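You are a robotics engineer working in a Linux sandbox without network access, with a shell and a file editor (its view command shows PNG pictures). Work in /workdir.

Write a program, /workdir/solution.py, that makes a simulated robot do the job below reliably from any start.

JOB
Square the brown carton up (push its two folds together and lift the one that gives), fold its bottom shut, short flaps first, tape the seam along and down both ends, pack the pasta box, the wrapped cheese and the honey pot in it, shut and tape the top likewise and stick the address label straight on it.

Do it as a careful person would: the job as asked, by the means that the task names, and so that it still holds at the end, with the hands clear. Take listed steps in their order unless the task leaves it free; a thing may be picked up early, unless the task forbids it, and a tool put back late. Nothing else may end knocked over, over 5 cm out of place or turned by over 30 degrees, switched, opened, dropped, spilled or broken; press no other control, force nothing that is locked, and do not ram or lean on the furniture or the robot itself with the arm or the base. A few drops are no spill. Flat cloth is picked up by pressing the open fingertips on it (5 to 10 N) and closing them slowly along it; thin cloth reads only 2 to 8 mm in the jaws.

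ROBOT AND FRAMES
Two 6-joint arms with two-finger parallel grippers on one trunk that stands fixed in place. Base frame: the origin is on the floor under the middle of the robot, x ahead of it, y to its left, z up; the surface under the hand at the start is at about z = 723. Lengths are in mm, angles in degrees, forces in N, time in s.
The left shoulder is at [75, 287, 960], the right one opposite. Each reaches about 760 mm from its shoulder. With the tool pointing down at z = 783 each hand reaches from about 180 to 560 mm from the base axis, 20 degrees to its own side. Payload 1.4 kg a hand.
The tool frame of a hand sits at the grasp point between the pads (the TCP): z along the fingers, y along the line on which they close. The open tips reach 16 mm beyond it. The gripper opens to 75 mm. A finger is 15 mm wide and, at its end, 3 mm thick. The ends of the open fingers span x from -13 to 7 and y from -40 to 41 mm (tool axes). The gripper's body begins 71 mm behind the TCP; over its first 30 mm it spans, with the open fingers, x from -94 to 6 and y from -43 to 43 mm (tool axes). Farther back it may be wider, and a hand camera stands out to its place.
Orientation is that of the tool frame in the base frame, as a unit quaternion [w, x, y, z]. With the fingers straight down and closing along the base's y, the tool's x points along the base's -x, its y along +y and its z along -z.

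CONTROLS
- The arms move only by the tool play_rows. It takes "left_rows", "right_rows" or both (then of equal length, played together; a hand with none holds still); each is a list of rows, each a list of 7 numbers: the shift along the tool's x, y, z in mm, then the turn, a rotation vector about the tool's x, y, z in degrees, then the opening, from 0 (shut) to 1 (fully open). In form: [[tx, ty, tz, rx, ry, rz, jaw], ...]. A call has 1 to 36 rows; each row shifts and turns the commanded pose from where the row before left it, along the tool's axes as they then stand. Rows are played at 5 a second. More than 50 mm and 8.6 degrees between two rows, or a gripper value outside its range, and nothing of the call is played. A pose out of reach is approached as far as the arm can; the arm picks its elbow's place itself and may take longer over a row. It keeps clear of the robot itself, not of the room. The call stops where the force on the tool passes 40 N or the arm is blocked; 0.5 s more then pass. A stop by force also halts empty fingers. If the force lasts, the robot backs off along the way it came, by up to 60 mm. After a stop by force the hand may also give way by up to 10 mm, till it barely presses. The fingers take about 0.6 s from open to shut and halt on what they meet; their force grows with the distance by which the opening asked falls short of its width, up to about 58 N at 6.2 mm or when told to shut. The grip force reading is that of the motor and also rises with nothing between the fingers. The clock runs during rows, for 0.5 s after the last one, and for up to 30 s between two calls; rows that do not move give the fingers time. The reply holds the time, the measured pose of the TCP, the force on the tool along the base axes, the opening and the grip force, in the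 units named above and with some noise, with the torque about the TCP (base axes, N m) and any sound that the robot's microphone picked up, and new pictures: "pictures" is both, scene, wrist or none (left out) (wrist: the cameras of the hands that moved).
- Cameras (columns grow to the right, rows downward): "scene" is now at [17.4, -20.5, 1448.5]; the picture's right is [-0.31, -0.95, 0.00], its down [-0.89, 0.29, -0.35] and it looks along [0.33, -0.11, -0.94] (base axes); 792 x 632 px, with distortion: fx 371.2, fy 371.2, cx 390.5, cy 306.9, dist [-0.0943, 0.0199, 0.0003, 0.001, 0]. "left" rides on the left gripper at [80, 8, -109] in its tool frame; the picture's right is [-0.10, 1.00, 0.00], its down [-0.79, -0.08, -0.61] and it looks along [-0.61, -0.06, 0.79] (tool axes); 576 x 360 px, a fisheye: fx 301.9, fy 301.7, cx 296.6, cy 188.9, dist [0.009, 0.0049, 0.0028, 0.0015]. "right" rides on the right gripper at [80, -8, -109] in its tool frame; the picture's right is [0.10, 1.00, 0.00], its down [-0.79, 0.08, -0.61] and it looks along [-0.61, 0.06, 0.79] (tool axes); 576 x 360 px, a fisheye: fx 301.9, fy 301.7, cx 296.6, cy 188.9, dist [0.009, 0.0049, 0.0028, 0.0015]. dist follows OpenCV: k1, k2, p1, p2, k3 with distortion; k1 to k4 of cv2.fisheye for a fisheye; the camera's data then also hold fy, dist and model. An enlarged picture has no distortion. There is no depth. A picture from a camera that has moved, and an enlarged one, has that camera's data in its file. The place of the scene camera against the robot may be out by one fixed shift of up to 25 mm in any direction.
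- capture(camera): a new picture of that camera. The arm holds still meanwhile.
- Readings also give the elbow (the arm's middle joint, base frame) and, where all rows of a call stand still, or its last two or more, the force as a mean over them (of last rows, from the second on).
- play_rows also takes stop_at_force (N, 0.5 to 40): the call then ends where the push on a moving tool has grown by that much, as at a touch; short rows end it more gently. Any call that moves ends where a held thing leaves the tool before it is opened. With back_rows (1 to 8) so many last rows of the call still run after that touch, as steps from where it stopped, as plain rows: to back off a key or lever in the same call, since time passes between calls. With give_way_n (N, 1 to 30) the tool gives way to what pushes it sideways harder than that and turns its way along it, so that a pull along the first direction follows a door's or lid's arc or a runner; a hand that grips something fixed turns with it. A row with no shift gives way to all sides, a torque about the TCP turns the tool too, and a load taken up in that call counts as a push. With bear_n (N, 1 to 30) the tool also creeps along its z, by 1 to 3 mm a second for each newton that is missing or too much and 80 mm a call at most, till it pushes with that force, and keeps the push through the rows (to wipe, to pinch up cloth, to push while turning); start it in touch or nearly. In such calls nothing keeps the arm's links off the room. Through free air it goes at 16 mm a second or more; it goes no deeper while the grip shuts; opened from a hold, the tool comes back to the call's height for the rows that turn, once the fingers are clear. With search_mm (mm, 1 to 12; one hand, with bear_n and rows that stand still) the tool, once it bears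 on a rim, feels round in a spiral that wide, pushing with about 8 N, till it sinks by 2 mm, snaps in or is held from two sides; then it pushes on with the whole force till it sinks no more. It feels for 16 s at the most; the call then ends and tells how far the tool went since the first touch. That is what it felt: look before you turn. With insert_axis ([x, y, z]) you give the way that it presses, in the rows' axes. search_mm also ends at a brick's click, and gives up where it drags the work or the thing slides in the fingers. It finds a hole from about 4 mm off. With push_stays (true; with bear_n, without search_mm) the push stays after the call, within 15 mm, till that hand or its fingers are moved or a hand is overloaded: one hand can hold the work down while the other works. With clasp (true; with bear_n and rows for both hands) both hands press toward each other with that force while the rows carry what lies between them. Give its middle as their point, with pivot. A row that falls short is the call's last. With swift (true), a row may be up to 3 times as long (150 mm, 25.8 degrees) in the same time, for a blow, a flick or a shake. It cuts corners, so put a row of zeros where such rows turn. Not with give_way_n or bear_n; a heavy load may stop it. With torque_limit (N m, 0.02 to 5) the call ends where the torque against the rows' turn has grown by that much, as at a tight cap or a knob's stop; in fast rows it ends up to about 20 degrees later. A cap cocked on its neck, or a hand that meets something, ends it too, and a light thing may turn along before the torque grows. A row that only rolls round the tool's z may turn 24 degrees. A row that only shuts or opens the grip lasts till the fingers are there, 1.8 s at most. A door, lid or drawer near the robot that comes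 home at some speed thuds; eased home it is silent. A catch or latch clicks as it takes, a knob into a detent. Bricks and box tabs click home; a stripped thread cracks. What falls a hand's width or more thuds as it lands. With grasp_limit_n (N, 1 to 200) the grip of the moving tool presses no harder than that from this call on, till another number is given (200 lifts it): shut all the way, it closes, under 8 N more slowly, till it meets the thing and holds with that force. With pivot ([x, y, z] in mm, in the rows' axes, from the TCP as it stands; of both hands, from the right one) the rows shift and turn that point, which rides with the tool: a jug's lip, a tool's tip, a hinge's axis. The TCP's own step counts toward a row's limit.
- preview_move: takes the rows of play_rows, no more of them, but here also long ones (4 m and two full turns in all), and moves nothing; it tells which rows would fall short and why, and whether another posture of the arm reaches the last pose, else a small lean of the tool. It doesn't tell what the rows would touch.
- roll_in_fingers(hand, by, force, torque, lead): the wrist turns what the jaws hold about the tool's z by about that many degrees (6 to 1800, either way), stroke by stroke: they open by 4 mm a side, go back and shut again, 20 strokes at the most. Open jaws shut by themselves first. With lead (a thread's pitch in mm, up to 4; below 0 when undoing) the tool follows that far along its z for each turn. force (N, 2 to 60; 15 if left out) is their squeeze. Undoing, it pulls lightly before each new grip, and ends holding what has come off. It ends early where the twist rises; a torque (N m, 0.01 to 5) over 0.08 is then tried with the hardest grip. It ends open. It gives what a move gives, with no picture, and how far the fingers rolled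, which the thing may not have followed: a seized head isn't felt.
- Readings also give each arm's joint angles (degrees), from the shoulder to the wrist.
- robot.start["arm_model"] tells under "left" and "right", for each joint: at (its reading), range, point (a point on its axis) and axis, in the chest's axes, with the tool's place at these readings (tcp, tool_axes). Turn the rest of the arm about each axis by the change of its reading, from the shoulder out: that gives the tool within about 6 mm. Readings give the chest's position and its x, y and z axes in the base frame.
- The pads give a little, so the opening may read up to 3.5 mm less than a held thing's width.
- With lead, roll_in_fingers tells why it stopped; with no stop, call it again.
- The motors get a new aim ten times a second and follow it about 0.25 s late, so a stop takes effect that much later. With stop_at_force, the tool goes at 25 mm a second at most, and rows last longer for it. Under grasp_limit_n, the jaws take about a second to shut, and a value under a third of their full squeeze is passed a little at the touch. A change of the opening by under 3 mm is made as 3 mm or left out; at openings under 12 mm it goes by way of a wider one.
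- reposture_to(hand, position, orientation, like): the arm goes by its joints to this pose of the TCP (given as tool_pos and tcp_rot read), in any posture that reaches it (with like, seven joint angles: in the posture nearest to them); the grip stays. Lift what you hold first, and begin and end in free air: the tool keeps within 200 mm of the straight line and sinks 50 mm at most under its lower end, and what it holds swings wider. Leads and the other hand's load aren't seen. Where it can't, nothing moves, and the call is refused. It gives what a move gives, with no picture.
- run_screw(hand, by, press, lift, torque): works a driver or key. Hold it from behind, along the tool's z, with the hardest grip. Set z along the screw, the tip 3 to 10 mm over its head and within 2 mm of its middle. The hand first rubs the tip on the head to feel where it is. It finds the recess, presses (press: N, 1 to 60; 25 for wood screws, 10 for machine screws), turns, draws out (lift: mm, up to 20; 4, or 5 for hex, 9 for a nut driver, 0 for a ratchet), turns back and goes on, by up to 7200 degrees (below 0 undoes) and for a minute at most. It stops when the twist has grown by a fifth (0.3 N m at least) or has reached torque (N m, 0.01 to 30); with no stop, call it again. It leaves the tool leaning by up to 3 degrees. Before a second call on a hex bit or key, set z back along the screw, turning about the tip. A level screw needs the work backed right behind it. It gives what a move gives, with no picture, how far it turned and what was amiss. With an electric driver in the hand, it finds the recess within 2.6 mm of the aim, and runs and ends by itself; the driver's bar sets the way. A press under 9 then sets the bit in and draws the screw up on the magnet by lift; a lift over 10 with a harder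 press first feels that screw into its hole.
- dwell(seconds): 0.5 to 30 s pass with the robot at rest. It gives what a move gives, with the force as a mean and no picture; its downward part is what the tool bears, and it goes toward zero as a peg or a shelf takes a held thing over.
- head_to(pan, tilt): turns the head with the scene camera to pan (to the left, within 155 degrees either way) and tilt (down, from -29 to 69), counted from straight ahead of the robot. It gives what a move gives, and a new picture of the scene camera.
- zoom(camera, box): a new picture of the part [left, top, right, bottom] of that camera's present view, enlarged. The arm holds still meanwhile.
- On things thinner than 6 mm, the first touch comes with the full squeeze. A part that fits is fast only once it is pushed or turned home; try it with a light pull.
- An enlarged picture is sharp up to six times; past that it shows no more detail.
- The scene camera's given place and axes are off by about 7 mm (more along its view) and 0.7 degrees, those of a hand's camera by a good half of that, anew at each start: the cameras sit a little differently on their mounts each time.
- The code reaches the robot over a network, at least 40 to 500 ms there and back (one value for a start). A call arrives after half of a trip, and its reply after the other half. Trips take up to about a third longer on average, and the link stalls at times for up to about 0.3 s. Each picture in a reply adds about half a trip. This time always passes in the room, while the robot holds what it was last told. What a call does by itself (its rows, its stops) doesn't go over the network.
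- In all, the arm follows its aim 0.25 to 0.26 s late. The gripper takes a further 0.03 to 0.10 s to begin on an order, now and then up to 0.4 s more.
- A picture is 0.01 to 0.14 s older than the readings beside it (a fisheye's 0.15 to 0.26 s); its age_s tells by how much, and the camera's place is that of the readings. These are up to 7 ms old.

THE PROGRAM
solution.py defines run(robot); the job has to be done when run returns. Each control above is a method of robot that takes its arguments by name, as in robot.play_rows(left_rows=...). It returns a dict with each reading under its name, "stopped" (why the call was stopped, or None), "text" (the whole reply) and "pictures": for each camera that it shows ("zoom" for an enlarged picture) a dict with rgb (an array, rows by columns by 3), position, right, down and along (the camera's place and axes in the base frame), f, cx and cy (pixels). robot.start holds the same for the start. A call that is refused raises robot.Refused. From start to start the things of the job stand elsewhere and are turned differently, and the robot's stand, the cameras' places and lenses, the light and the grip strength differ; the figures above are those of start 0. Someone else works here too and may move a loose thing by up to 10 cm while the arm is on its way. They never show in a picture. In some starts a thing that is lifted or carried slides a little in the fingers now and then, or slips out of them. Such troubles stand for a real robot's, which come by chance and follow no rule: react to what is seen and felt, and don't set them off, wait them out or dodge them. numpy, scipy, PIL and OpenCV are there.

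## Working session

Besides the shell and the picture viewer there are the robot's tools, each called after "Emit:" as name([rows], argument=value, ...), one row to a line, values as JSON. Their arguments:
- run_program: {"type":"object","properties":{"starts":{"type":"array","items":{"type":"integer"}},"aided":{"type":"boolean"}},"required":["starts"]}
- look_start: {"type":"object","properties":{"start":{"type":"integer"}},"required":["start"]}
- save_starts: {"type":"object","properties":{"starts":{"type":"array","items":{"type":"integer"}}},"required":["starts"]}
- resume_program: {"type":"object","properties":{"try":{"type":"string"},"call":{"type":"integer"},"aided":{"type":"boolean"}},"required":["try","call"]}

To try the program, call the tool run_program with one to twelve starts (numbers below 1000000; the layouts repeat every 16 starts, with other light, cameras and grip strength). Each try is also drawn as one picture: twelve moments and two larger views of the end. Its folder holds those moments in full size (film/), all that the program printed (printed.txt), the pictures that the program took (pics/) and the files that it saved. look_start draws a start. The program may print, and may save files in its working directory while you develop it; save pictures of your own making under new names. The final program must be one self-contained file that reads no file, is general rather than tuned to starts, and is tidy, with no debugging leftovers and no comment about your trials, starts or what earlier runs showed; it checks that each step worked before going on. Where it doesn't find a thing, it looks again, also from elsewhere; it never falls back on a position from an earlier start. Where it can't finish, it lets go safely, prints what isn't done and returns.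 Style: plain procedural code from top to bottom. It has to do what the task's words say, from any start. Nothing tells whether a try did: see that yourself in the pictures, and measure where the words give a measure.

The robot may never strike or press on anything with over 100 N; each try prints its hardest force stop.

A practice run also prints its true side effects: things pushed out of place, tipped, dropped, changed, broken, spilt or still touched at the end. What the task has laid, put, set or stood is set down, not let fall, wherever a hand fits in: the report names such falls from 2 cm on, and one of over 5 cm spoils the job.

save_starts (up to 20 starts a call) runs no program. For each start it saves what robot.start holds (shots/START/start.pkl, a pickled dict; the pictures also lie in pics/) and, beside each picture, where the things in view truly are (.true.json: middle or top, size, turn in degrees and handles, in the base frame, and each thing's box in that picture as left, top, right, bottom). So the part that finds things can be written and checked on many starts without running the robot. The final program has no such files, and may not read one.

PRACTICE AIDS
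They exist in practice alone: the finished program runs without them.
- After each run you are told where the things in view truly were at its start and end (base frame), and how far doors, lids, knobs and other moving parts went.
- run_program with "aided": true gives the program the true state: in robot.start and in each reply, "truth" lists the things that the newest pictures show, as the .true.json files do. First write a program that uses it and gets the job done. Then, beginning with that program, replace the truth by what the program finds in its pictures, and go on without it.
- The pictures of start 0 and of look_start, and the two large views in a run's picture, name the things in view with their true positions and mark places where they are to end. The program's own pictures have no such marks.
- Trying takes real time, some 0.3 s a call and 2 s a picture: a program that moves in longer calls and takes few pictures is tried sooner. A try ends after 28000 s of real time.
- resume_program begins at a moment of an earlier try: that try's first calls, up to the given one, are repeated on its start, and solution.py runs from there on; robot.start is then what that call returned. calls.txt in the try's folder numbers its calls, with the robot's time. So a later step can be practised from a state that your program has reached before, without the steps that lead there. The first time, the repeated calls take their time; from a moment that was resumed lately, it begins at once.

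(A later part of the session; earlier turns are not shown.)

```bash
cd /workdir && cat src/g_square.py src/h_turn.py
```

```text
# ---------------------------------------------------------------- squaring the carton up

ANCHOR, HOOK = vec(7, 3, 16), vec(7, -JAW_SPAN / 2, 16)
# A stance is a hand's pitch, roll and spin.
STANCES = {"left": [vec(pitch, roll, spin) for spin in (0, -25, 25) for roll in (25, 15) for pitch in (10, 0, 20, 30, -10)],
           "right": [vec(pitch, 15, 0) for pitch in (10, 0, 20, 30)]}
CARRYING = {"yaw": -10, "left": vec(15, 22, 0), "right": vec(15, 15, 0)}


def hold_at(base, yaw, **more):
    """How the lying carton is held: the middle of the wall that it lies on, its heading, the hands' stances,
    and how far the right finger is above its usual height and down the wall from the fold."""
    return {**CARRYING, "base": base, "yaw": yaw, "up": 0, "deep": 0, **more}


def lying_tube(hold, angle):
    """The carton on its side, opened by an angle."""
    axes = turn(Z * hold["yaw"]) @ ON_SIDE
    return carton_at(hold["base"] - axes[:, 0] * WIDTH / 2 * cos(angle), axes, shear=angle - 90)


def anchor_way(hold, squeeze=0, out=0, up=0):
    """The shut left fingers at the carton's left fold, planted on the mat unless they are up."""
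    left = turn(Z * hold["yaw"]) @ Y
    push = -squeeze * left if up else -0.8 * squeeze * left - (5 + 0.3 * squeeze) * Z
    return way(hold["base"] + left * (126 + out) + Z * up, pointing("left", *hold["left"], hold["yaw"]), 0, ANCHOR, push)


def hook_way(hold, angle, squeeze=0, out=0, up=0):
    """The open right fingers astride the right fold, squeezing it toward the left one."""
    left = turn(Z * hold["yaw"]) @ Y
    tip = hold["base"] - 122 * left + 3.4 * Z + (160 - hold["deep"]) * (Z * sin(angle) - left * cos(angle))
    return way(tip - left * out + Z * (up + hold["up"]), pointing("right", *hold["right"], hold["yaw"]), JAW_SPAN, HOOK,
               squeeze * unit(hold["base"] + 122 * left - tip))


def flat_hold(flat, offset, **stances):
    return hold_at(flat["place"] + flat["axes"] @ vec(offset, 80, 0), flat["yaw"], **stances)


def raised(hold, angle):
    """The right hand pitches ahead as it goes up."""
    return {**hold, "right": hold["right"] + X * angle / 10}


def fold_stance(hand, flat, offset):
    """The best stance for a hand at its fold of the flat carton, and how well that suits it."""
    def ways(hold):
        if hand == "left":
            return [anchor_way(hold, 20, out=4), anchor_way(hold, up=45)]
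        return [hook_way(hold, 2, 20, out=8, up=-4), hook_way(hold, 27), hook_way(raised(hold, 80), 80)]
    return choose(STANCES[hand], lambda stance: ease(hand, ways(flat_hold(flat, offset, **{hand: stance})), surroundings()))


def shove_flat(flat, hand):
    """Pushes the flat carton by a flap's edge, away from what stands too close on a hand's side."""
    offset, _ = choose((-70, 70, -90, 90, -115, 115), lambda offset: fold_stance(hand, flat, offset)[1])
    hold = flat_hold(flat, offset, **{hand: fold_stance(hand, flat, offset)[0]})
    start = anchor_way(hold, out=3, up=3) if hand == "left" else hook_way(hold, 2, out=5, up=-5)
    inward = -SIDE[hand] * Y
    travel(hand, shifted(start, 60 * Z))
    move({hand: [shifted(start, 8 * Z)]}, mm=12)
    settle(hand)
    move({hand: [start, shifted(start, 50 * inward), shifted(start, 44 * inward + 10 * Z), shifted(start, 44 * inward + 90 * Z)]}, mm=9)
    park(hand)


def reach_folds():
    """Brings the fingers over the two folds of the flat carton."""
    for _ in range(6):
        flat = WORLD["flat"] = look_at_flat(WORLD["flat"])
        offset, _ = choose((-10, -25, 10, -40, 25, 40), lambda offset: min(fold_stance(hand, flat, offset)[1] for hand in SIDE), 6)
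        plans = {hand: fold_stance(hand, flat, offset) for hand in SIDE}
        tight = min(SIDE, key=lambda hand: plans[hand][1])
        #D print('  folds', offset, {h: (p[0], round(p[1])) for h, p in plans.items()})
        if plans[tight][1] < 3:
            park()
            shove_flat(flat, tight)
            continue
        hold = flat_hold(flat, offset, left=plans["left"][0], right=plans["right"][0])
        travel("left", anchor_way(hold, out=3, up=45), rest=0)
        travel("right", hook_way(hold, 2, out=8, up=40))
        if norm(look_at_flat(flat)["place"] - flat["place"]) < 5:
            return hold
    raise Trouble("the fingers find no room at the carton's folds")


def squeeze_folds(hold, angle, newtons, mm=8):
    """Pushes the folds together with the right one lifted to an angle; gives the span between the fingers."""
    move({"left": [anchor_way(hold, newtons)], "right": [hook_way(hold, angle, newtons)]}, mm=mm, rest=0.4)
    #D tell('sq', hold['up'], angle, newtons, off('left'), off('right'), norm(where("left", ANCHOR) - where("right", HOOK)), force('right'))
    return norm(where("left", ANCHOR) - where("right", HOOK))


def crack_open(hold):
    """Pushes the folds together and lifts the right one; tells whether the carton opens."""
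    move({"left": [anchor_way(hold, out=3, up=7)]}, mm=10, rest=0.6)
    settle("left")
    move({"left": [anchor_way(hold, out=2)] * 2, "right": [hook_way(hold, 2, out=8, up=up) for up in (10, 0)]}, mm=12, rest=0.6)
    settle("right", within=0.8)
    span = squeeze_folds(hold, 2, 7, 5)
    if span > 389 and span - squeeze_folds(hold, 2, 29) < 22:
        squeeze_folds(hold, 10, 29, 5)
        if 4 < span - squeeze_folds(hold, 27, 12) < 28:
            return True
        squeeze_folds(hold, 8, 5)
    move({"left": [anchor_way(hold, out=3, up=up) for up in (3, 45)], "right": [hook_way(hold, 2, out=8, up=up) for up in (15, 50)]}, mm=12)
    return False


def open_flat():
    """Opens the flat carton to near square between the hands; gives their hold.

    It opens best when pushed at its upper layer, so the right finger starts high and goes lower while it slips over.
    """
    for up in (-0.5, -2, -3.5, -5, -1.2, -2.7, -4.2, -6.5, 2, 0.5):
        hold = {**reach_folds(), "up": up}
        if crack_open(hold):
            steps = [(angle, np.interp(angle, (27, 80), (12, 9))) for angle in range(32, 81, 8)]
            WORLD["carton"] = lying_tube(hold, 60)
            move({"left": [anchor_way(hold, newtons) for _, newtons in steps],
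                  "right": [hook_way(raised(hold, angle), angle, newtons) for angle, newtons in steps]}, mm=10, rest=0.4)
            #D tell('open', off('left'), off('right'), force('right'))
            return raised(hold, 80)
    raise Trouble("the carton does not open")


def tube_station():
    """Where the carton has room to be leant over and stood up."""
    def room(hold):
        points = carton_edges(lying_tube(hold, 140), [(side, end) for side in range(4) for end in (-1, 1)])[0]
        return gap_to_solids(np.column_stack([points, np.zeros(len(points))]), surroundings())
    return choose([hold_at(vec(x, y, MAT_Z), CARRYING["yaw"]) for y in range(0, -101, -20) for x in (465, 450)], room, 12)[0]


def carry_tube(hold):
    """Slides the carton, squeezed between the hands, to its station; gives the hold as the fingers find it there."""
    station = {**tube_station(), "up": hold["up"], "deep": hold["deep"]}
    steps = [{key: hold[key] + (station[key] - hold[key]) * t for key in hold} for t in np.linspace(0, 1, 5)]
    move({"left": [anchor_way(step, 9, up=10) for step in steps], "right": [hook_way(step, 80, 9) for step in steps]}, mm=9, deg=3, rest=0.6)
    anchor, hook = where("left", ANCHOR), where("right", HOOK)
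    yaw = heading(anchor - hook) - 90
    #D tell('carried', station['base'], off('left'), off('right'), force('right'), yaw, norm((anchor - hook)[:2]))
    return {**station, "yaw": yaw, "base": vec(*anchor[:2], MAT_Z) - turn(Z * yaw) @ Y * 124}


def lean_tube(hold, angle):
    """Leans the carton's walls past upright for a while, so that they spring back to square."""
    left = turn(Z * hold["yaw"]) @ Y

    def pressed(now):
        return {**hook_way(hold, now), "push": 12 * (left * cos(now) - Z * sin(now)) + 5 * (left * sin(now) + Z * cos(now))}

    move({"left": [anchor_way(hold, out=12, up=14)], "right": [pressed(82)]}, mm=8)
    move({"left": [aim("left", -110 * aim("left")["axes"][:, 2])]})
    WORLD["carton"] = lying_tube(hold, 85)
    park("left")
    #D tell('alone', off('right'), force('right'))
    move({"right": [pressed(now) for now in np.linspace(82, angle, 7)]}, mm=10)
    wait(14)
    #D tell('leant', angle, off('right'), force('right'))
    move({"right": [hook_way(hold, now, up=5) for now in np.linspace(angle, 85, 7)]}, mm=12)
    move({"right": [aim("right", 60 * Z)]})
    return look_at_carton(lying_tube(hold, 90), shear=8, flaps=3)


def take_tube(tube):
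    """Takes the open carton between the hands again."""
    hold, angle = hold_at(vec(*wall(tube, RIGHT)[0][:2], MAT_Z), yaw_of(tube), deep=15), 90 + tube["shear"]
    travel("left", anchor_way(hold, out=14, up=45), rest=0)
    travel("right", hook_way(hold, angle, out=14, up=50))
    move({"left": [anchor_way(hold, out=14, up=10), anchor_way(hold, 9, up=10)],
          "right": [hook_way(hold, angle, out=14, up=3), hook_way(hold, min(angle, 80), 9)]}, mm=9)
    return hold


def square_up():
    hold, angle = take_tube(look_at_carton(shear=25)) if WORLD["carton"] else open_flat(), 132
    tube = lean_tube(carry_tube(hold), angle)
    for _ in range(3):
        if tube["shear"] > -4:
            return
        angle = min(angle - 1.2 * tube["shear"], 152)
        tube = lean_tube(carry_tube(take_tube(tube)), angle)
    if tube["shear"] < -8:
        raise Trouble("the carton does not stay square")
# ---------------------------------------------------------------- turning the carton

PINCH = vec(3, 0, 16)


def flap_grip(hand, carton, flap, offset, slant):
    """A pinch on a flap, in the carton's own frame. The fingers come slanting from the hand's side, their roots clear of its edge."""
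    middle, own, half = boards(carton)[flap]
    out, along, _ = own.T
    inward = along * np.sign(-SIDE[hand] * along[1])
    axes = frame(inward * sin(slant) - out * cos(slant), np.cross(out, inward))
    place = middle + out * (half[0] - np.clip(86 * cos(slant) - 13, 19, 28)) + inward * offset
    return carton["axes"].T @ (place - carton["middle"]), carton["axes"].T @ axes


def gripping(carton, grip, up=0, jaw=0):
    return way(carton["middle"] + carton["axes"] @ grip[0] + Z * up, carton["axes"] @ grip[1], jaw, PINCH)


def drawn_back(point, distance, up=0, **changes):
    return shifted(point, Z * up - point["axes"][:, 2] * distance, **changes)


def camera_room(hand, carton, point):
    """How far the hand's camera stays from the carton."""
    camera = carried(hand_balls(hand, 0)[:3], point["place"] - point["axes"] @ point["at"], point["axes"])
    return gap_to_solids(camera, boards(carton).values())


def tumble_ways(carton, flap, place, yaw, hand, offset, slant, dip):
    """Way points for standing a lying carton on its far end: to reach its flap, to pinch it, to carry it and to leave it."""
    grip, middle = flap_grip(hand, carton, flap, offset, slant), carton["middle"]
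    old_yaw = heading(boards(carton)[flap][1][:, 0]) + 180
    ahead, across = turn(Z * old_yaw)[:, :2].T
    edge = vec(*middle[:2], MAT_Z) + ahead * max(ahead @ (m - middle) + np.abs(ahead @ a) @ half for m, a, half in boards(carton).values())

    def tilted(angle):
        return moved(carton, edge + turn(across * angle) @ (middle - edge), turn(across * angle))

    dipped = gripping(tilted(dip), grip)["axes"]
    pinch = [{**gripping(tilted(dip * part), grip, jaw=jaw), "axes": dipped} for part, jaw in ((0, 50), (0.5, 20), (0.7, 0))]
    poses = [moved(carton, tilted(dip)["middle"] + (place - tilted(dip)["middle"]) * min(1, 1.3 * t),
                   turn(Z * wrapped(yaw - old_yaw) * t) @ turn(across * (dip + (90 - dip) * t))) for t in np.linspace(0, 1, 6)]
    carry, end = [gripping(pose, grip, 30) for pose in poses], gripping(poses[-1], grip)
    leave = [{**end, "jaw": 30}, drawn_back(end, 25, 40, jaw=30), drawn_back(end, 60, 45, jaw=30)]
    return [drawn_back(pinch[0], 75), pinch[0]], pinch[1:], carry + [end], leave


def plan_tumble(carton, flap, place, yaw):
    """The hand and the way points that suit a tumble best; nothing if the flap is out of reach."""
    def worth(choice):
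        ways = sum(tumble_ways(carton, flap, place, yaw, *choice), [])
        held = gripping(carton, flap_grip(choice[0], carton, flap, *choice[1:3]))
        return min(ease(choice[0], ways, surroundings()), camera_room(choice[0], carton, held))

    edge, leans = boards(carton)[flap][2][1] - 117, ((60, 15), (60, 25), (65, 15), (65, 25), (60, 35), (65, 35), (70, 25), (70, 35))
    choice, value = choose([(hand, offset - edge, slant, dip) for slant, dip in leans for offset in (-10, -35, -60) for hand in SIDE], worth, 3.5)
    #D print('  tumble', choice, round(value))
    return (choice[0], *tumble_ways(carton, flap, place, yaw, *choice)) if value >= 0 else None


def tumble(hand, reach, pinch, carry, leave):
    """Takes the lying carton by the flap at its upper near edge and stands it on its far end."""
    travel(hand, reach[0])
    if has_moved(WORLD["carton"]):
        return
    settle(hand, within=2)
    move({hand: reach[1:]}, mm=12)
    move({hand: pinch}, mm=6, deg=3, grasp_limit_n=30, rest=0.6)
    #D tell('pinch', read_gap(hand), off(hand)); shot('pinch', where(hand), 130)
    if not 0.8 < read_gap(hand) < 9:
        return move({hand: pinch[::-1] + reach[::-1]}, mm=8)
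    move({hand: carry[:-1]}, mm=15, deg=4, rest=0.6)
    settle(hand, within=3)
    #D tell('carried', read_gap(hand), off(hand))
    move({hand: carry[-1:]}, mm=5, rest=0.4)
    move({hand: leave[:1]}, rest=0.6)
    move({hand: leave[1:]}, mm=15)


def stand_on_far_end(place, yaw):
    """Stands the lying carton up, with its seam at the heading if that can be done in one go."""
    carton = WORLD["carton"]
    side = max(range(4), key=lambda side: wall(carton, side)[0][2])
    across = 90 * (side in (LEFT, RIGHT))
    yaw = yaw if abs(yaw - across) < 30 else across
    plan = plan_tumble(carton, (side, -1), place, yaw - across)
    if plan:
        tumble(*plan)
        look_at_carton(flipped(carton, place, yaw), shear=4, or_else=[carton], anyhow=True)
    elif across and abs(yaw_of(carton)) < 35:
        lean_tube(carry_tube(take_tube(carton)), 96)
    else:
        raise Trouble("the carton's flap is out of reach")


def true_up():
    """Twists the standing carton square by its short flaps."""
    def holding(hand, pitch, shear, up, jaw):
        middle, own, half = boards(carton)[FAR if hand == "left" else NEAR, 1]
        return way(middle + own[:, 0] * (half[0] - 28) + Z * up, pointing(hand, pitch, yaw=yaw_of(carton) - 90 - shear), jaw, PINCH)

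    def move_both(*steps, **options):
        move({hand: [holding(hand, pitch, *step) for step in steps] for hand in SIDE}, **options)

    beyond = 0
    for _ in range(4):
        carton = WORLD["carton"]
        shear = carton["shear"]
        if abs(shear) < 2.5 or carton["upper"].max() > 25:
            return
        beyond -= 0.5 * shear
        pitch = choose((14, 20, 26, 32), lambda pitch: min(ease(hand, [holding(hand, pitch, shear, 55, 40)]) for hand in SIDE), 4)[0]
        for hand in SIDE:
            travel(hand, holding(hand, pitch, shear, 55, 40), rest=0)
        if not has_moved(carton):
            settle(*SIDE, within=2)
            move_both((shear, 0, 40), mm=12, rest=0.4)
            move_both((shear, 0, 0), grasp_limit_n=30, rest=0.8)
            move_both((shear, 7, 0), (beyond, 7, 0), mm=4, deg=2, rest=3)
            #D tell('twist', beyond, read_gap('left'), read_gap('right'), off('left'), off('right'))
            move_both((0, 7, 0), (0, 0, 0), mm=4, deg=2, rest=0.4)
            move_both((0, 0, 30), rest=0.6)
            move_both((0, 55, 30), mm=14)
        look_at_carton({**carton, "shear": shear / 2}, shear=4)


def swing_round(place, yaw):
    """Lifts the standing carton by a long flap and sets it down at a place, with its seam at a heading."""
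    carton = WORLD["carton"]
    poses = [moved(carton, carton["middle"] + (place - carton["middle"]) * t, turn(Z * 1.04 * (yaw - yaw_of(carton)) * t)) for t in np.linspace(0, 1, 6)]

    def ways(offset, slant):
        grip = flap_grip("right", carton, (RIGHT, 1), offset, slant)
        first, last = gripping(carton, grip, jaw=40), gripping(poses[-1], grip, jaw=30)
        return [drawn_back(first, 50, 35), first], [gripping(pose, grip, 20) for pose in poses], [last, drawn_back(last, 50, 45)]

    choice, value = choose([(offset, slant) for slant in (60, 50, 40) for offset in (-10, -35)], lambda c: ease("right", sum(ways(*c), [])))
    #D print('  swing', choice, round(value))
    reach, carry, leave = ways(*choice)
    travel("right", reach[0])
    if not has_moved(carton):
        settle("right", within=2)
        move({"right": reach[1:]}, mm=14)
        move({"right": [aim("right", jaw=0)]}, grasp_limit_n=30, rest=0.6)
        #D tell('pinch', read_gap('right'), off('right'))
        if 0.8 < read_gap("right") < 9:
            move({"right": carry}, mm=15, deg=4, rest=0.6)
            settle("right", within=2)
            move({"right": [{**leave[0], "jaw": 0}]}, mm=5, rest=0.4)
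            WORLD["carton"] = poses[-1]
        move({"right": [aim("right", jaw=30)]}, rest=0.6)
        move({"right": [drawn_back(aim("right"), 50, 45)]}, mm=15)
    look_at_carton(or_else=[carton], anyhow=True)
```

```bash
cd /workdir && cat src/i_flaps.py src/k_flip.py src/l_pack.py src/m_top.py
```

```text
# ---------------------------------------------------------------- folding flaps

def flap_way(carton, side, angle, radius, axes, newtons=0, along=0, sense=1):
    """The shut fingers on an upper flap that stands at an angle, at a radius from its crease.

    With a sense of 1 they push it shut, from outside; with -1 they push it open.
    """
    _, inward, direction, _ = wall(carton, side)
    out, face = Z * cos(angle) + inward * sin(angle), sense * (inward * cos(angle) - Z * sin(angle))
    corner = TIP + vec(8, 3, 0) * np.tanh(4 * face @ axes)
    return way(hinge(carton, side) + direction * along + out * radius - face * BOARD / 2, axes, 0, corner, face * newtons)


def note_flap(side, angle):
    upper = WORLD["carton"]["upper"].copy()
    upper[side] = angle
    WORLD["carton"] = {**WORLD["carton"], "upper": upper}


def reach_flaps(sides, finger):
    """Brings each hand behind its flap; tells whether the carton is still there. finger(hand, side, angle) gives the way points."""
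    starts = {hand: finger(hand, side, min(WORLD["carton"]["upper"][side] - 22, 20)) for hand, side in sides.items()}
    for hand, start in starts.items():
        travel(hand, shifted(start, 45 * Z + 20 * SIDE[hand] * Y, axes=turn(-12 * SIDE[hand] * X) @ start["axes"]), rest=0)
    if has_moved(WORLD["carton"]):
        return False
    move({hand: [start] for hand, start in starts.items()}, rest=0.6)
    settle(*sides, within=2.5)
    return True


def angle_at_finger(hand, side):
    arm = where(hand, aim(hand)["at"]) - hinge(WORLD["carton"], side)
    return wrapped(heading((arm[2], arm @ wall(WORLD["carton"], side)[1])) - 90) + 90


def fold_flaps(sides, finger, last):
    """Folds flaps stage by stage, and no farther if one sticks; gives the angle that they have come to."""
    angles = np.arange(last, min(WORLD["carton"]["upper"][side] for side in sides.values()) - 20, -8)[::-1]
    for stage in np.array_split(angles, len(angles) // 4 + 1):
        move({hand: [finger(hand, side, angle) for angle in stage] for hand, side in sides.items()}, mm=12, rest=0.2)
        #D print('    fold', stage[-1], *[(off(hand), round(angle_at_finger(hand, side))) for hand, side in sides.items()])
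        if min(angle_at_finger(hand, side) for hand, side in sides.items()) < stage[-1] - 24:
            break
    for side in sides.values():
        note_flap(side, stage[-1])
    #D tell('fold', sides, last)
    return stage[-1]


def leave_flaps(sides, finger):
    back = {hand: [shifted(finger(hand, side, angle), push=0 * Z) for angle in np.linspace(WORLD["carton"]["upper"][side], 40, 7)]
            for hand, side in sides.items()}
    move({hand: points + [shifted(points[-1], 45 * Z + 25 * SIDE[hand] * Y)] for hand, points in back.items()}, mm=15)


def crease(sides, finger, last, seconds):
    """Folds flaps, one for each hand, and holds them till their creases have set."""
    if reach_flaps(sides, finger):
        if fold_flaps(sides, finger, last) == last:
            wait(seconds)
        leave_flaps(sides, finger)


def fold_short_flaps():
    """Folds the short flaps far in, so that they spring back no farther than level."""
    def finger(hand, side, angle):
        axes = pointing(hand, 12, np.interp(angle, (10, 80, 115, 155), (5, 30, 30, 15)), -90, yaw_of(WORLD["carton"]) - 90)
        radius = np.interp(angle, (-20, 20, 70, 115, 150), (62, 58, 70, 61, 54))
        return flap_way(WORLD["carton"], side, angle, radius, axes, np.interp(angle, (-10, 40), (0, 4)))

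    for _ in range(3):
        crease({"left": FAR, "right": NEAR}, finger, 160, 22)
        carton = look_at_carton({**WORLD["carton"], "upper": vec(90, 90, 0, 0)}, flaps=(35, 35, 5, 5))
        if carton["upper"][:2].min() > 82:
            return
    raise Trouble("the short flaps do not stay down")


def long_finger(hand, side, angle):
    axes = pointing(hand, 16 - 6 * SIDE[hand], np.interp(angle, (10, 75), (35, 45)), -20, yaw_of(WORLD["carton"]))
    return flap_way(WORLD["carton"], side, angle, np.interp(angle, (-20, 60), (66, 62)), axes, np.interp(angle, (0, 60), (0, 4)))


def fold_long_flaps():
    for _ in range(3):
        crease({"left": LEFT, "right": RIGHT}, long_finger, 90, 18)
        carton = look_at_carton({**WORLD["carton"], "upper": AJAR}, flaps=(3, 3, 22, 22))
        if carton["upper"][2:].min() > 42:
            return
    raise Trouble("the long flaps do not fold")


def fold_bottom():
    if WORLD["carton"]["upper"][:2].min() < 82:
        stand_up()
        true_up()
        fold_short_flaps()
    if WORLD["carton"]["upper"][2:].max() < 25:
        set_upright(*taping_spot())
    fold_long_flaps()
# ---------------------------------------------------------------- turning the carton over

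def fork_ways(grip, yaw, pitch, squeeze=0, out=0):
    """Both open hands on the carton's long walls, each with the tip of its outer finger; grip lies between these tips."""
    ways = {}
    for hand, s in SIDE.items():
        outward, axes = s * turn(Z * yaw) @ Y, turn(Z * yaw) @ turn(-Y * pitch) @ pointing(hand, 0, 30)
        ways[hand] = way(grip + outward * ((WIDTH + BOARD) / 2 + out), axes, JAW_SPAN, vec(0, s * JAW_SPAN / 2, 16), -squeeze * outward)
    return ways


def move_forks(*steps, **options):
    move({hand: [fork_ways(*step)[hand] for step in steps] for hand in SIDE}, **options)


def stand_on_end(carton):
    """Lifts the carton by its near end, so that it swings down between the fingertips, and sets it on its far end."""
    yaw, seam = yaw_of(carton), carton["axes"][:, 0]
    grip = carton["middle"] - 95 * seam
    end = moved(carton, vec(510, np.clip(grip[1], -20, 40)), turn(Y * 90) @ turn(-Z * yaw))
    down = end["middle"] + 95 * Z
    for hand, point in fork_ways(grip - 30 * seam + 95 * Z, yaw, 45, 0, 45).items():
        travel(hand, point, rest=0)
    if has_moved(carton):
        return end
    move_forks((grip - 15 * seam + 30 * Z, yaw, 58, 0, 26), (grip, yaw, 62, 0, 22), (grip, yaw, 62, 0, 8), mm=14, rest=0.6)
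    settle(*SIDE, within=2)
    move_forks((grip, yaw, 62, 12), mm=6, rest=0.4)
    #D tell('fork', off('left'), off('right'))
    arc = [down + vec(reach - 131, 0, np.sqrt(255 ** 2 - reach ** 2) - 219) for reach in (15, 50, 80, 105, 131)]
    move_forks((arc[0] + 18 * Z, yaw, 45, 12), (arc[0] + 18 * Z, 0, 12, 12), mm=10, deg=3, rest=0.6)
    #D tell('air', off('left'), off('right'))
    move_forks(*[(place, 0, 15, 12) for place in arc], mm=7, rest=0.4)
    #D tell('down', off('left'), off('right'))
    move_forks((down, 0, 15), (down, 0, 15, 0, 20), mm=6)
    move_forks((down + vec(-15, 0, 55), 0, 23, 0, 25), (down + vec(-80, 0, 75), 0, 25, 0, 110))
    return end


def set_upright(place, yaw, leeway=1.0):
    """Brings the carton, however it lies, to stand at a place with its open end up and its seam at a heading."""
    for _ in range(8):
        carton = WORLD["carton"]
        if is_lying(carton):
            stand_on_far_end(place, yaw)
        elif is_shut(carton):
            look_at_carton(stand_on_end(carton), flaps=1, or_else=[carton], anyhow=True)
        elif norm((carton["middle"] - place)[:2]) > 12 * leeway or abs(yaw_of(carton) - yaw) > 3.5 * leeway:
            swing_round(place, yaw)
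            leeway *= 1.25
        else:
            return
    raise Trouble("the carton does not get to its place")


def taping_spot():
    """The place and heading at which the carton is shut: there the arm can hold the tape gun nearly upright at its far end."""
    x, y, _ = WORLD["mat"]
    place = vec(np.clip(x - 88, 406, 422), np.clip(y + 45, -25, 30), 0)
    return place, 13.5 + place[1] / 12


def stand_up():
    """Stands the carton up, bottom uppermost, with a short flap toward each hand."""
    x, y, _ = WORLD["mat"]
    set_upright(vec(np.clip(x - 50, 420, 440), np.clip(0, y - 80, y + 80), 0), 90, 3.5)


def turn_over():
    """Turns the carton from its open flaps onto its taped bottom, by way of its far end."""
    set_upright(*taping_spot())
# ---------------------------------------------------------------- packing

FLOOR = 10 - HEIGHT / 2 - BOARD / 2
# For each of the goods: its hand, its size, its weight, how hard and how far below its top it is gripped,
# the hand's pitches, its place in the carton (along and across), and the roll that keeps the hand off the wall there.
GOODS = {"pasta box": {"hand": "left", "size": vec(110, 52, 60), "weight": 2.0, "grip": 14, "depth": 8, "pitches": (12, 18, 6, 0), "slot": (24, -34), "roll": 12},
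         "wrapped cheese": {"hand": "left", "size": vec(100, 50, 40), "weight": 1.5, "grip": 6, "depth": 7, "pitches": (10, 5, 0, -5), "slot": (-2, 20), "roll": 0},
         "honey pot": {"hand": "right", "size": vec(52, 52, 63), "weight": 1.5, "grip": 15, "depth": 16, "pitches": (46, 40), "slot": (86, 22), "roll": 0}}


def spread_flaps():
    """Bends the long flaps outward, out of the hands' way."""
    def finger(hand, side, angle):
        axes = pointing(hand, 15, np.interp(angle, (-60, 0), (14, 8)), 0, yaw_of(carton))
        return flap_way(carton, side, angle, 62, axes, np.interp(angle, (-30, 0), (4, 0)), sense=-1)

    sides = {"left": LEFT, "right": RIGHT}
    for _ in range(3):
        carton = WORLD["carton"]
        for hand, side in sides.items():
            travel(hand, shifted(finger(hand, side, 17), 50 * Z), rest=0)
        if not has_moved(carton):
            settle(*SIDE, within=3)
            move({hand: [finger(hand, side, angle) for angle in (17, 0, -15, -30, -45, -58)] for hand, side in sides.items()}, mm=12)
            #D tell('spread', off('left'), off('right'))
            wait(10)
            move({hand: [shifted(finger(hand, side, angle), up * Z, push=0 * Z) for angle, up in ((-40, 0), (-10, 5), (-10, 60))] for hand, side in sides.items()}, mm=15)
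        if look_at_carton({**carton, "upper": vec(0, 0, -30, -30)}, flaps=(4, 4, 15, 15))["upper"][2:].max() < -20:
            return
    raise Trouble("the long flaps do not stay apart")


def grasp_way(name, thing, yaw, pitch, roll):
    goods = GOODS[name]
    return way(thing["place"] + Z * (goods["size"][2] - goods["depth"]), pointing(goods["hand"], pitch, roll, 0, yaw), JAW_SPAN, TCP)


def best_grasp(name, thing):
    """The heading, pitch and roll that give the hand most room at a thing."""
    hand, (length, width, _) = GOODS[name]["hand"], GOODS[name]["size"]
    yaws = thing["yaw"] + vec(-180, 0, 180) if length > width else np.arange(-105, 46, 15)
    solids = surroundings(but=name) + carton_solids()
    choices = [(yaw, pitch, roll) for roll in (0, 8, -8, 16, -16, 24, -24) for pitch in GOODS[name]["pitches"] for yaw in sorted(yaws, key=abs)]
    return choose(choices, lambda c: ease(hand, [drawn_back(grasp_way(name, thing, *c), *back) for back in ((0, 0), (65, 15))], solids) - abs(c[2]) / 8, 5)


def pick_up(name):
    """Takes one of the goods from the table; tells whether it is in the hand."""
    goods, thing = GOODS[name], find_thing(name)
    hand, (length, width, height) = goods["hand"], goods["size"]
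    (yaw, pitch, roll), worth = best_grasp(name, thing)
    #D print('  grasp', name, yaw, pitch, roll, worth)
    travel(hand, drawn_back(grasp_way(name, thing, yaw, pitch, roll), 65, 15), rest=1.2)
    thing = confirmed(hand, name)
    if not thing:
        return False
    grasp = grasp_way(name, thing, yaw, pitch, roll)
    move({hand: [drawn_back(grasp, 25, 12)]}, mm=12, rest=0.4)
    settle(hand, within=1.5)
    move({hand: [grasp]}, mm=8, rest=0.4)
    settle(hand, within=2)
    move({hand: [aim(hand, jaw=0)]}, grasp_limit_n=goods["grip"], rest=1.2)
    #D tell('grip', read_gap(hand), off(hand), LINK['reading'][hand + '_finger_force'])
    if abs(read_gap(hand) - width + 1) > 5:
        move({hand: [aim(hand, jaw=JAW_SPAN)]}, rest=0.8)
        move({hand: [aim(hand, 80 * Z)]}, mm=12)
        return False
    own = pointing(hand, pitch).T
    foot = own @ (turn(-Z * yaw) @ (thing["place"] - where(hand, TCP)) * (1, 0, 1))
    balls = np.array([(x, 0, z, 27) for x in np.linspace(-1, 1, 4) * (length / 2 - 22) for z in (22, height - 22)])
    ARM[hand]["load"] = {"name": name, "weight": goods["weight"], "middle": foot + own @ Z * height / 2, "balls": carried(balls, foot, own),
                         "pose": (foot, own), "up": Z @ own.T}
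    WORLD["homes"][name] = {**WORLD["things"].pop(name), "axes": turn(Z * yaw)}
    lifts = [[aim(hand, aside + up * Z) for up in (8, 45, 80)] for aside in (0 * X, -15 * X, 15 * X, -15 * Y, 15 * Y)]
    move({hand: [aim(hand, 8 * Z)] + choose(lifts, lambda lift: ease(hand, lift, surroundings()), 3)[0]}, mm=10, rest=0.4)
    #D held(name, 'lifted')
    return True


def slot_way(name, up=0, back=0):
    """The hand with one of the goods over its place on the carton's floor. The thing may tilt a little for the hand's sake."""
    goods, carton = GOODS[name], WORLD["carton"]
    foot, own = ARM[goods["hand"]]["load"]["pose"]
    pitch, aloft = np.clip(goods["pitches"][0] - np.degrees(np.arcsin(own[2, 0])), -8, 8), np.interp(up, (70, 185), (0, 14))
    tilt = turn(-X * SIDE[goods["hand"]] * (goods["roll"] + aloft)) @ turn(-Y * (pitch + aloft / 2))
    place = vec(*goods["slot"], FLOOR) + vec(-back, 0, up + np.abs(tilt[2, :2]) @ goods["size"][:2] / 2)
    return way(carton["middle"] + carton["axes"] @ place, carton["axes"] @ tilt @ own.T, 0, foot)


def put_in(name):
    hand, back = GOODS[name]["hand"], max(GOODS[name]["slot"][0] - 60, 0)
    travel(hand, slot_way(name, 185, back))
    track_carton(WORLD["carton"])
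    #D held(name, 'aloft')
    path = [slot_way(name, 185, back), slot_way(name, 100, back), slot_way(name, 70)]
    move({hand: path[1:]}, mm=14, rest=0.4)
    settle(hand, within=1.5)
    #D held(name, 'over')
    move({hand: [slot_way(name, 12)]}, mm=9, rest=0.4)
    #D held(name, 'near')
    if norm(lag(hand)) < 6:
        settle(hand, within=2.5)
    move({hand: [slot_way(name, -1)]}, mm=4, rest=0.4)
    ARM[hand]["load"], jaw = None, GOODS[name]["size"][1] + 9
    move({hand: [aim(hand)]}, rest=0.2)
    #D tell('low', off(hand), force(hand), read_gap(hand), in_carton(name))
    move({hand: [aim(hand, jaw=jaw)]}, rest=0.8)
    move({hand: [{**point, "jaw": jaw} for point in path[::-1]]}, mm=14)


def seen_inside(name):
    """One of the goods as it lies in the carton, or nothing if it isn't seen near its place there."""
    carton = look_at_carton(flaps=(4, 4, 6, 6))
    slot = carton["middle"] + carton["axes"] @ vec(*GOODS[name]["slot"], FLOOR)
    yaws = yaw_of(carton) + np.arange(-18, 19, 6) if len(ZONES[name][2]) > 1 else [0]
    thing = locate(scene_picture(slot + 50 * Z, 140), name, slot, 36, yaws, 4, slot[2], boards(carton).values())
    #D print('  inside', name, (thing['place'] - carton['middle']) @ carton['axes'], thing['yaw'] - yaw_of(carton), '%.2f %.2f' % (thing['share'], thing['colour']), thing['count'], in_carton(name)); shot('in', slot, 170)
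    return thing if likeness(thing) > 0.5 else None


def push_to_wall(pasta):
    """Slides the pasta box against the right wall, which leaves room for the fingers beside it."""
    carton = WORLD["carton"]
    along, across, _ = (pasta["place"] - carton["middle"]) @ carton["axes"]

    def finger(across, up, newtons=0):
        place = carton["middle"] + carton["axes"] @ vec(np.clip(along, 12, 32), across, FLOOR + up)
        return way(place, pointing("left", 12, 14, 0, yaw_of(carton)), 0, vec(-1, -3, 16), -newtons * carton["axes"][:, 1])

    travel("left", finger(across + 44, 190))
    move({"left": [finger(across + 44, 18)]}, mm=16, rest=0.4)
    move({"left": [finger(-27, 18, 2)]}, mm=6, rest=0.4)
    #D tell('pushed', off('left'), in_carton('pasta box'))
    move({"left": [finger(-8, 25), finger(0, 190)]}, mm=16)


def pack_one(name):
    for _ in range(4):
        if pick_up(name):
            put_in(name)
            thing = seen_inside(name)
            if thing:
                return thing
    raise Trouble(f"the {name} does not get into the carton")


def pack():
    if WORLD["carton"]["upper"][2:].max() > -20:
        spread_flaps()
    for name in GOODS:
        if name not in WORLD["placed"]:
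            thing = pack_one(name)
            WORLD["placed"].append(name)
            if name == "pasta box":
                push_to_wall(thing)
# ---------------------------------------------------------------- shutting the top

def fold_near_flap():
    """The near flap has room in front of the goods to be folded far in, so that it stays down."""
    def finger(hand, side, angle):
        radius = np.interp(angle, (-20, 25, 60, 120, 150), (64, 58, 60, 58, 54))
        axes = pointing(hand, np.interp(angle, (110, 155), (14, 8)), 8, 0, yaw_of(WORLD["carton"]))
        return flap_way(WORLD["carton"], side, angle, radius, axes, np.interp(angle, (-10, 40), (0, 4)))

    for _ in range(3):
        before = WORLD["carton"]["upper"]
        crease({"right": NEAR}, finger, 158, 22)
        if look_at_carton({**WORLD["carton"], "upper": vec(before[FAR], 90, *before[2:])}, flaps=(5, 35, 6, 6))["upper"][NEAR] > 82:
            return
    raise Trouble("the near flap does not stay down")


def top_finger(hand, side, angle):
    if side != FAR:
        return long_finger(hand, side, angle)
    axes = pointing(hand, np.interp(angle, (-10, 90), (42, 18)), np.interp(angle, (20, 80), (22, 10)), 0, yaw_of(WORLD["carton"]))
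    return flap_way(WORLD["carton"], side, angle, np.interp(angle, (-20, 40), (70, 58)), axes, np.interp(angle, (-10, 40), (0, 4)), -33)


def fold_top():
    """The goods keep the far flap from being folded far in, so one hand holds it down till a long flap lies on it."""
    if WORLD["carton"]["upper"][NEAR] < 82:
        fold_near_flap()
    for _ in range(3):
        if reach_flaps({"right": FAR, "left": LEFT}, top_finger):
            fold_flaps({"right": FAR}, top_finger, 96)
            wait(8)
            fold_flaps({"left": LEFT}, top_finger, 90)
            move({"right": [aim("right", 25 * Z, push=0 * Z), shifted(top_finger("right", FAR, 30), 60 * Z - 50 * X, push=0 * Z)]}, mm=15)
            if reach_flaps({"right": RIGHT}, top_finger):
                fold_flaps({"right": RIGHT}, top_finger, 90)
                wait(18)
                leave_flaps({"right": RIGHT}, top_finger)
            leave_flaps({"left": LEFT}, top_finger)
        if look_at_carton({**WORLD["carton"], "upper": vec(88, 92, 52, 52)}, flaps=(8, 3, 22, 22))["upper"][2:].min() > 42:
            return
    raise Trouble("the top flaps do not fold")
```

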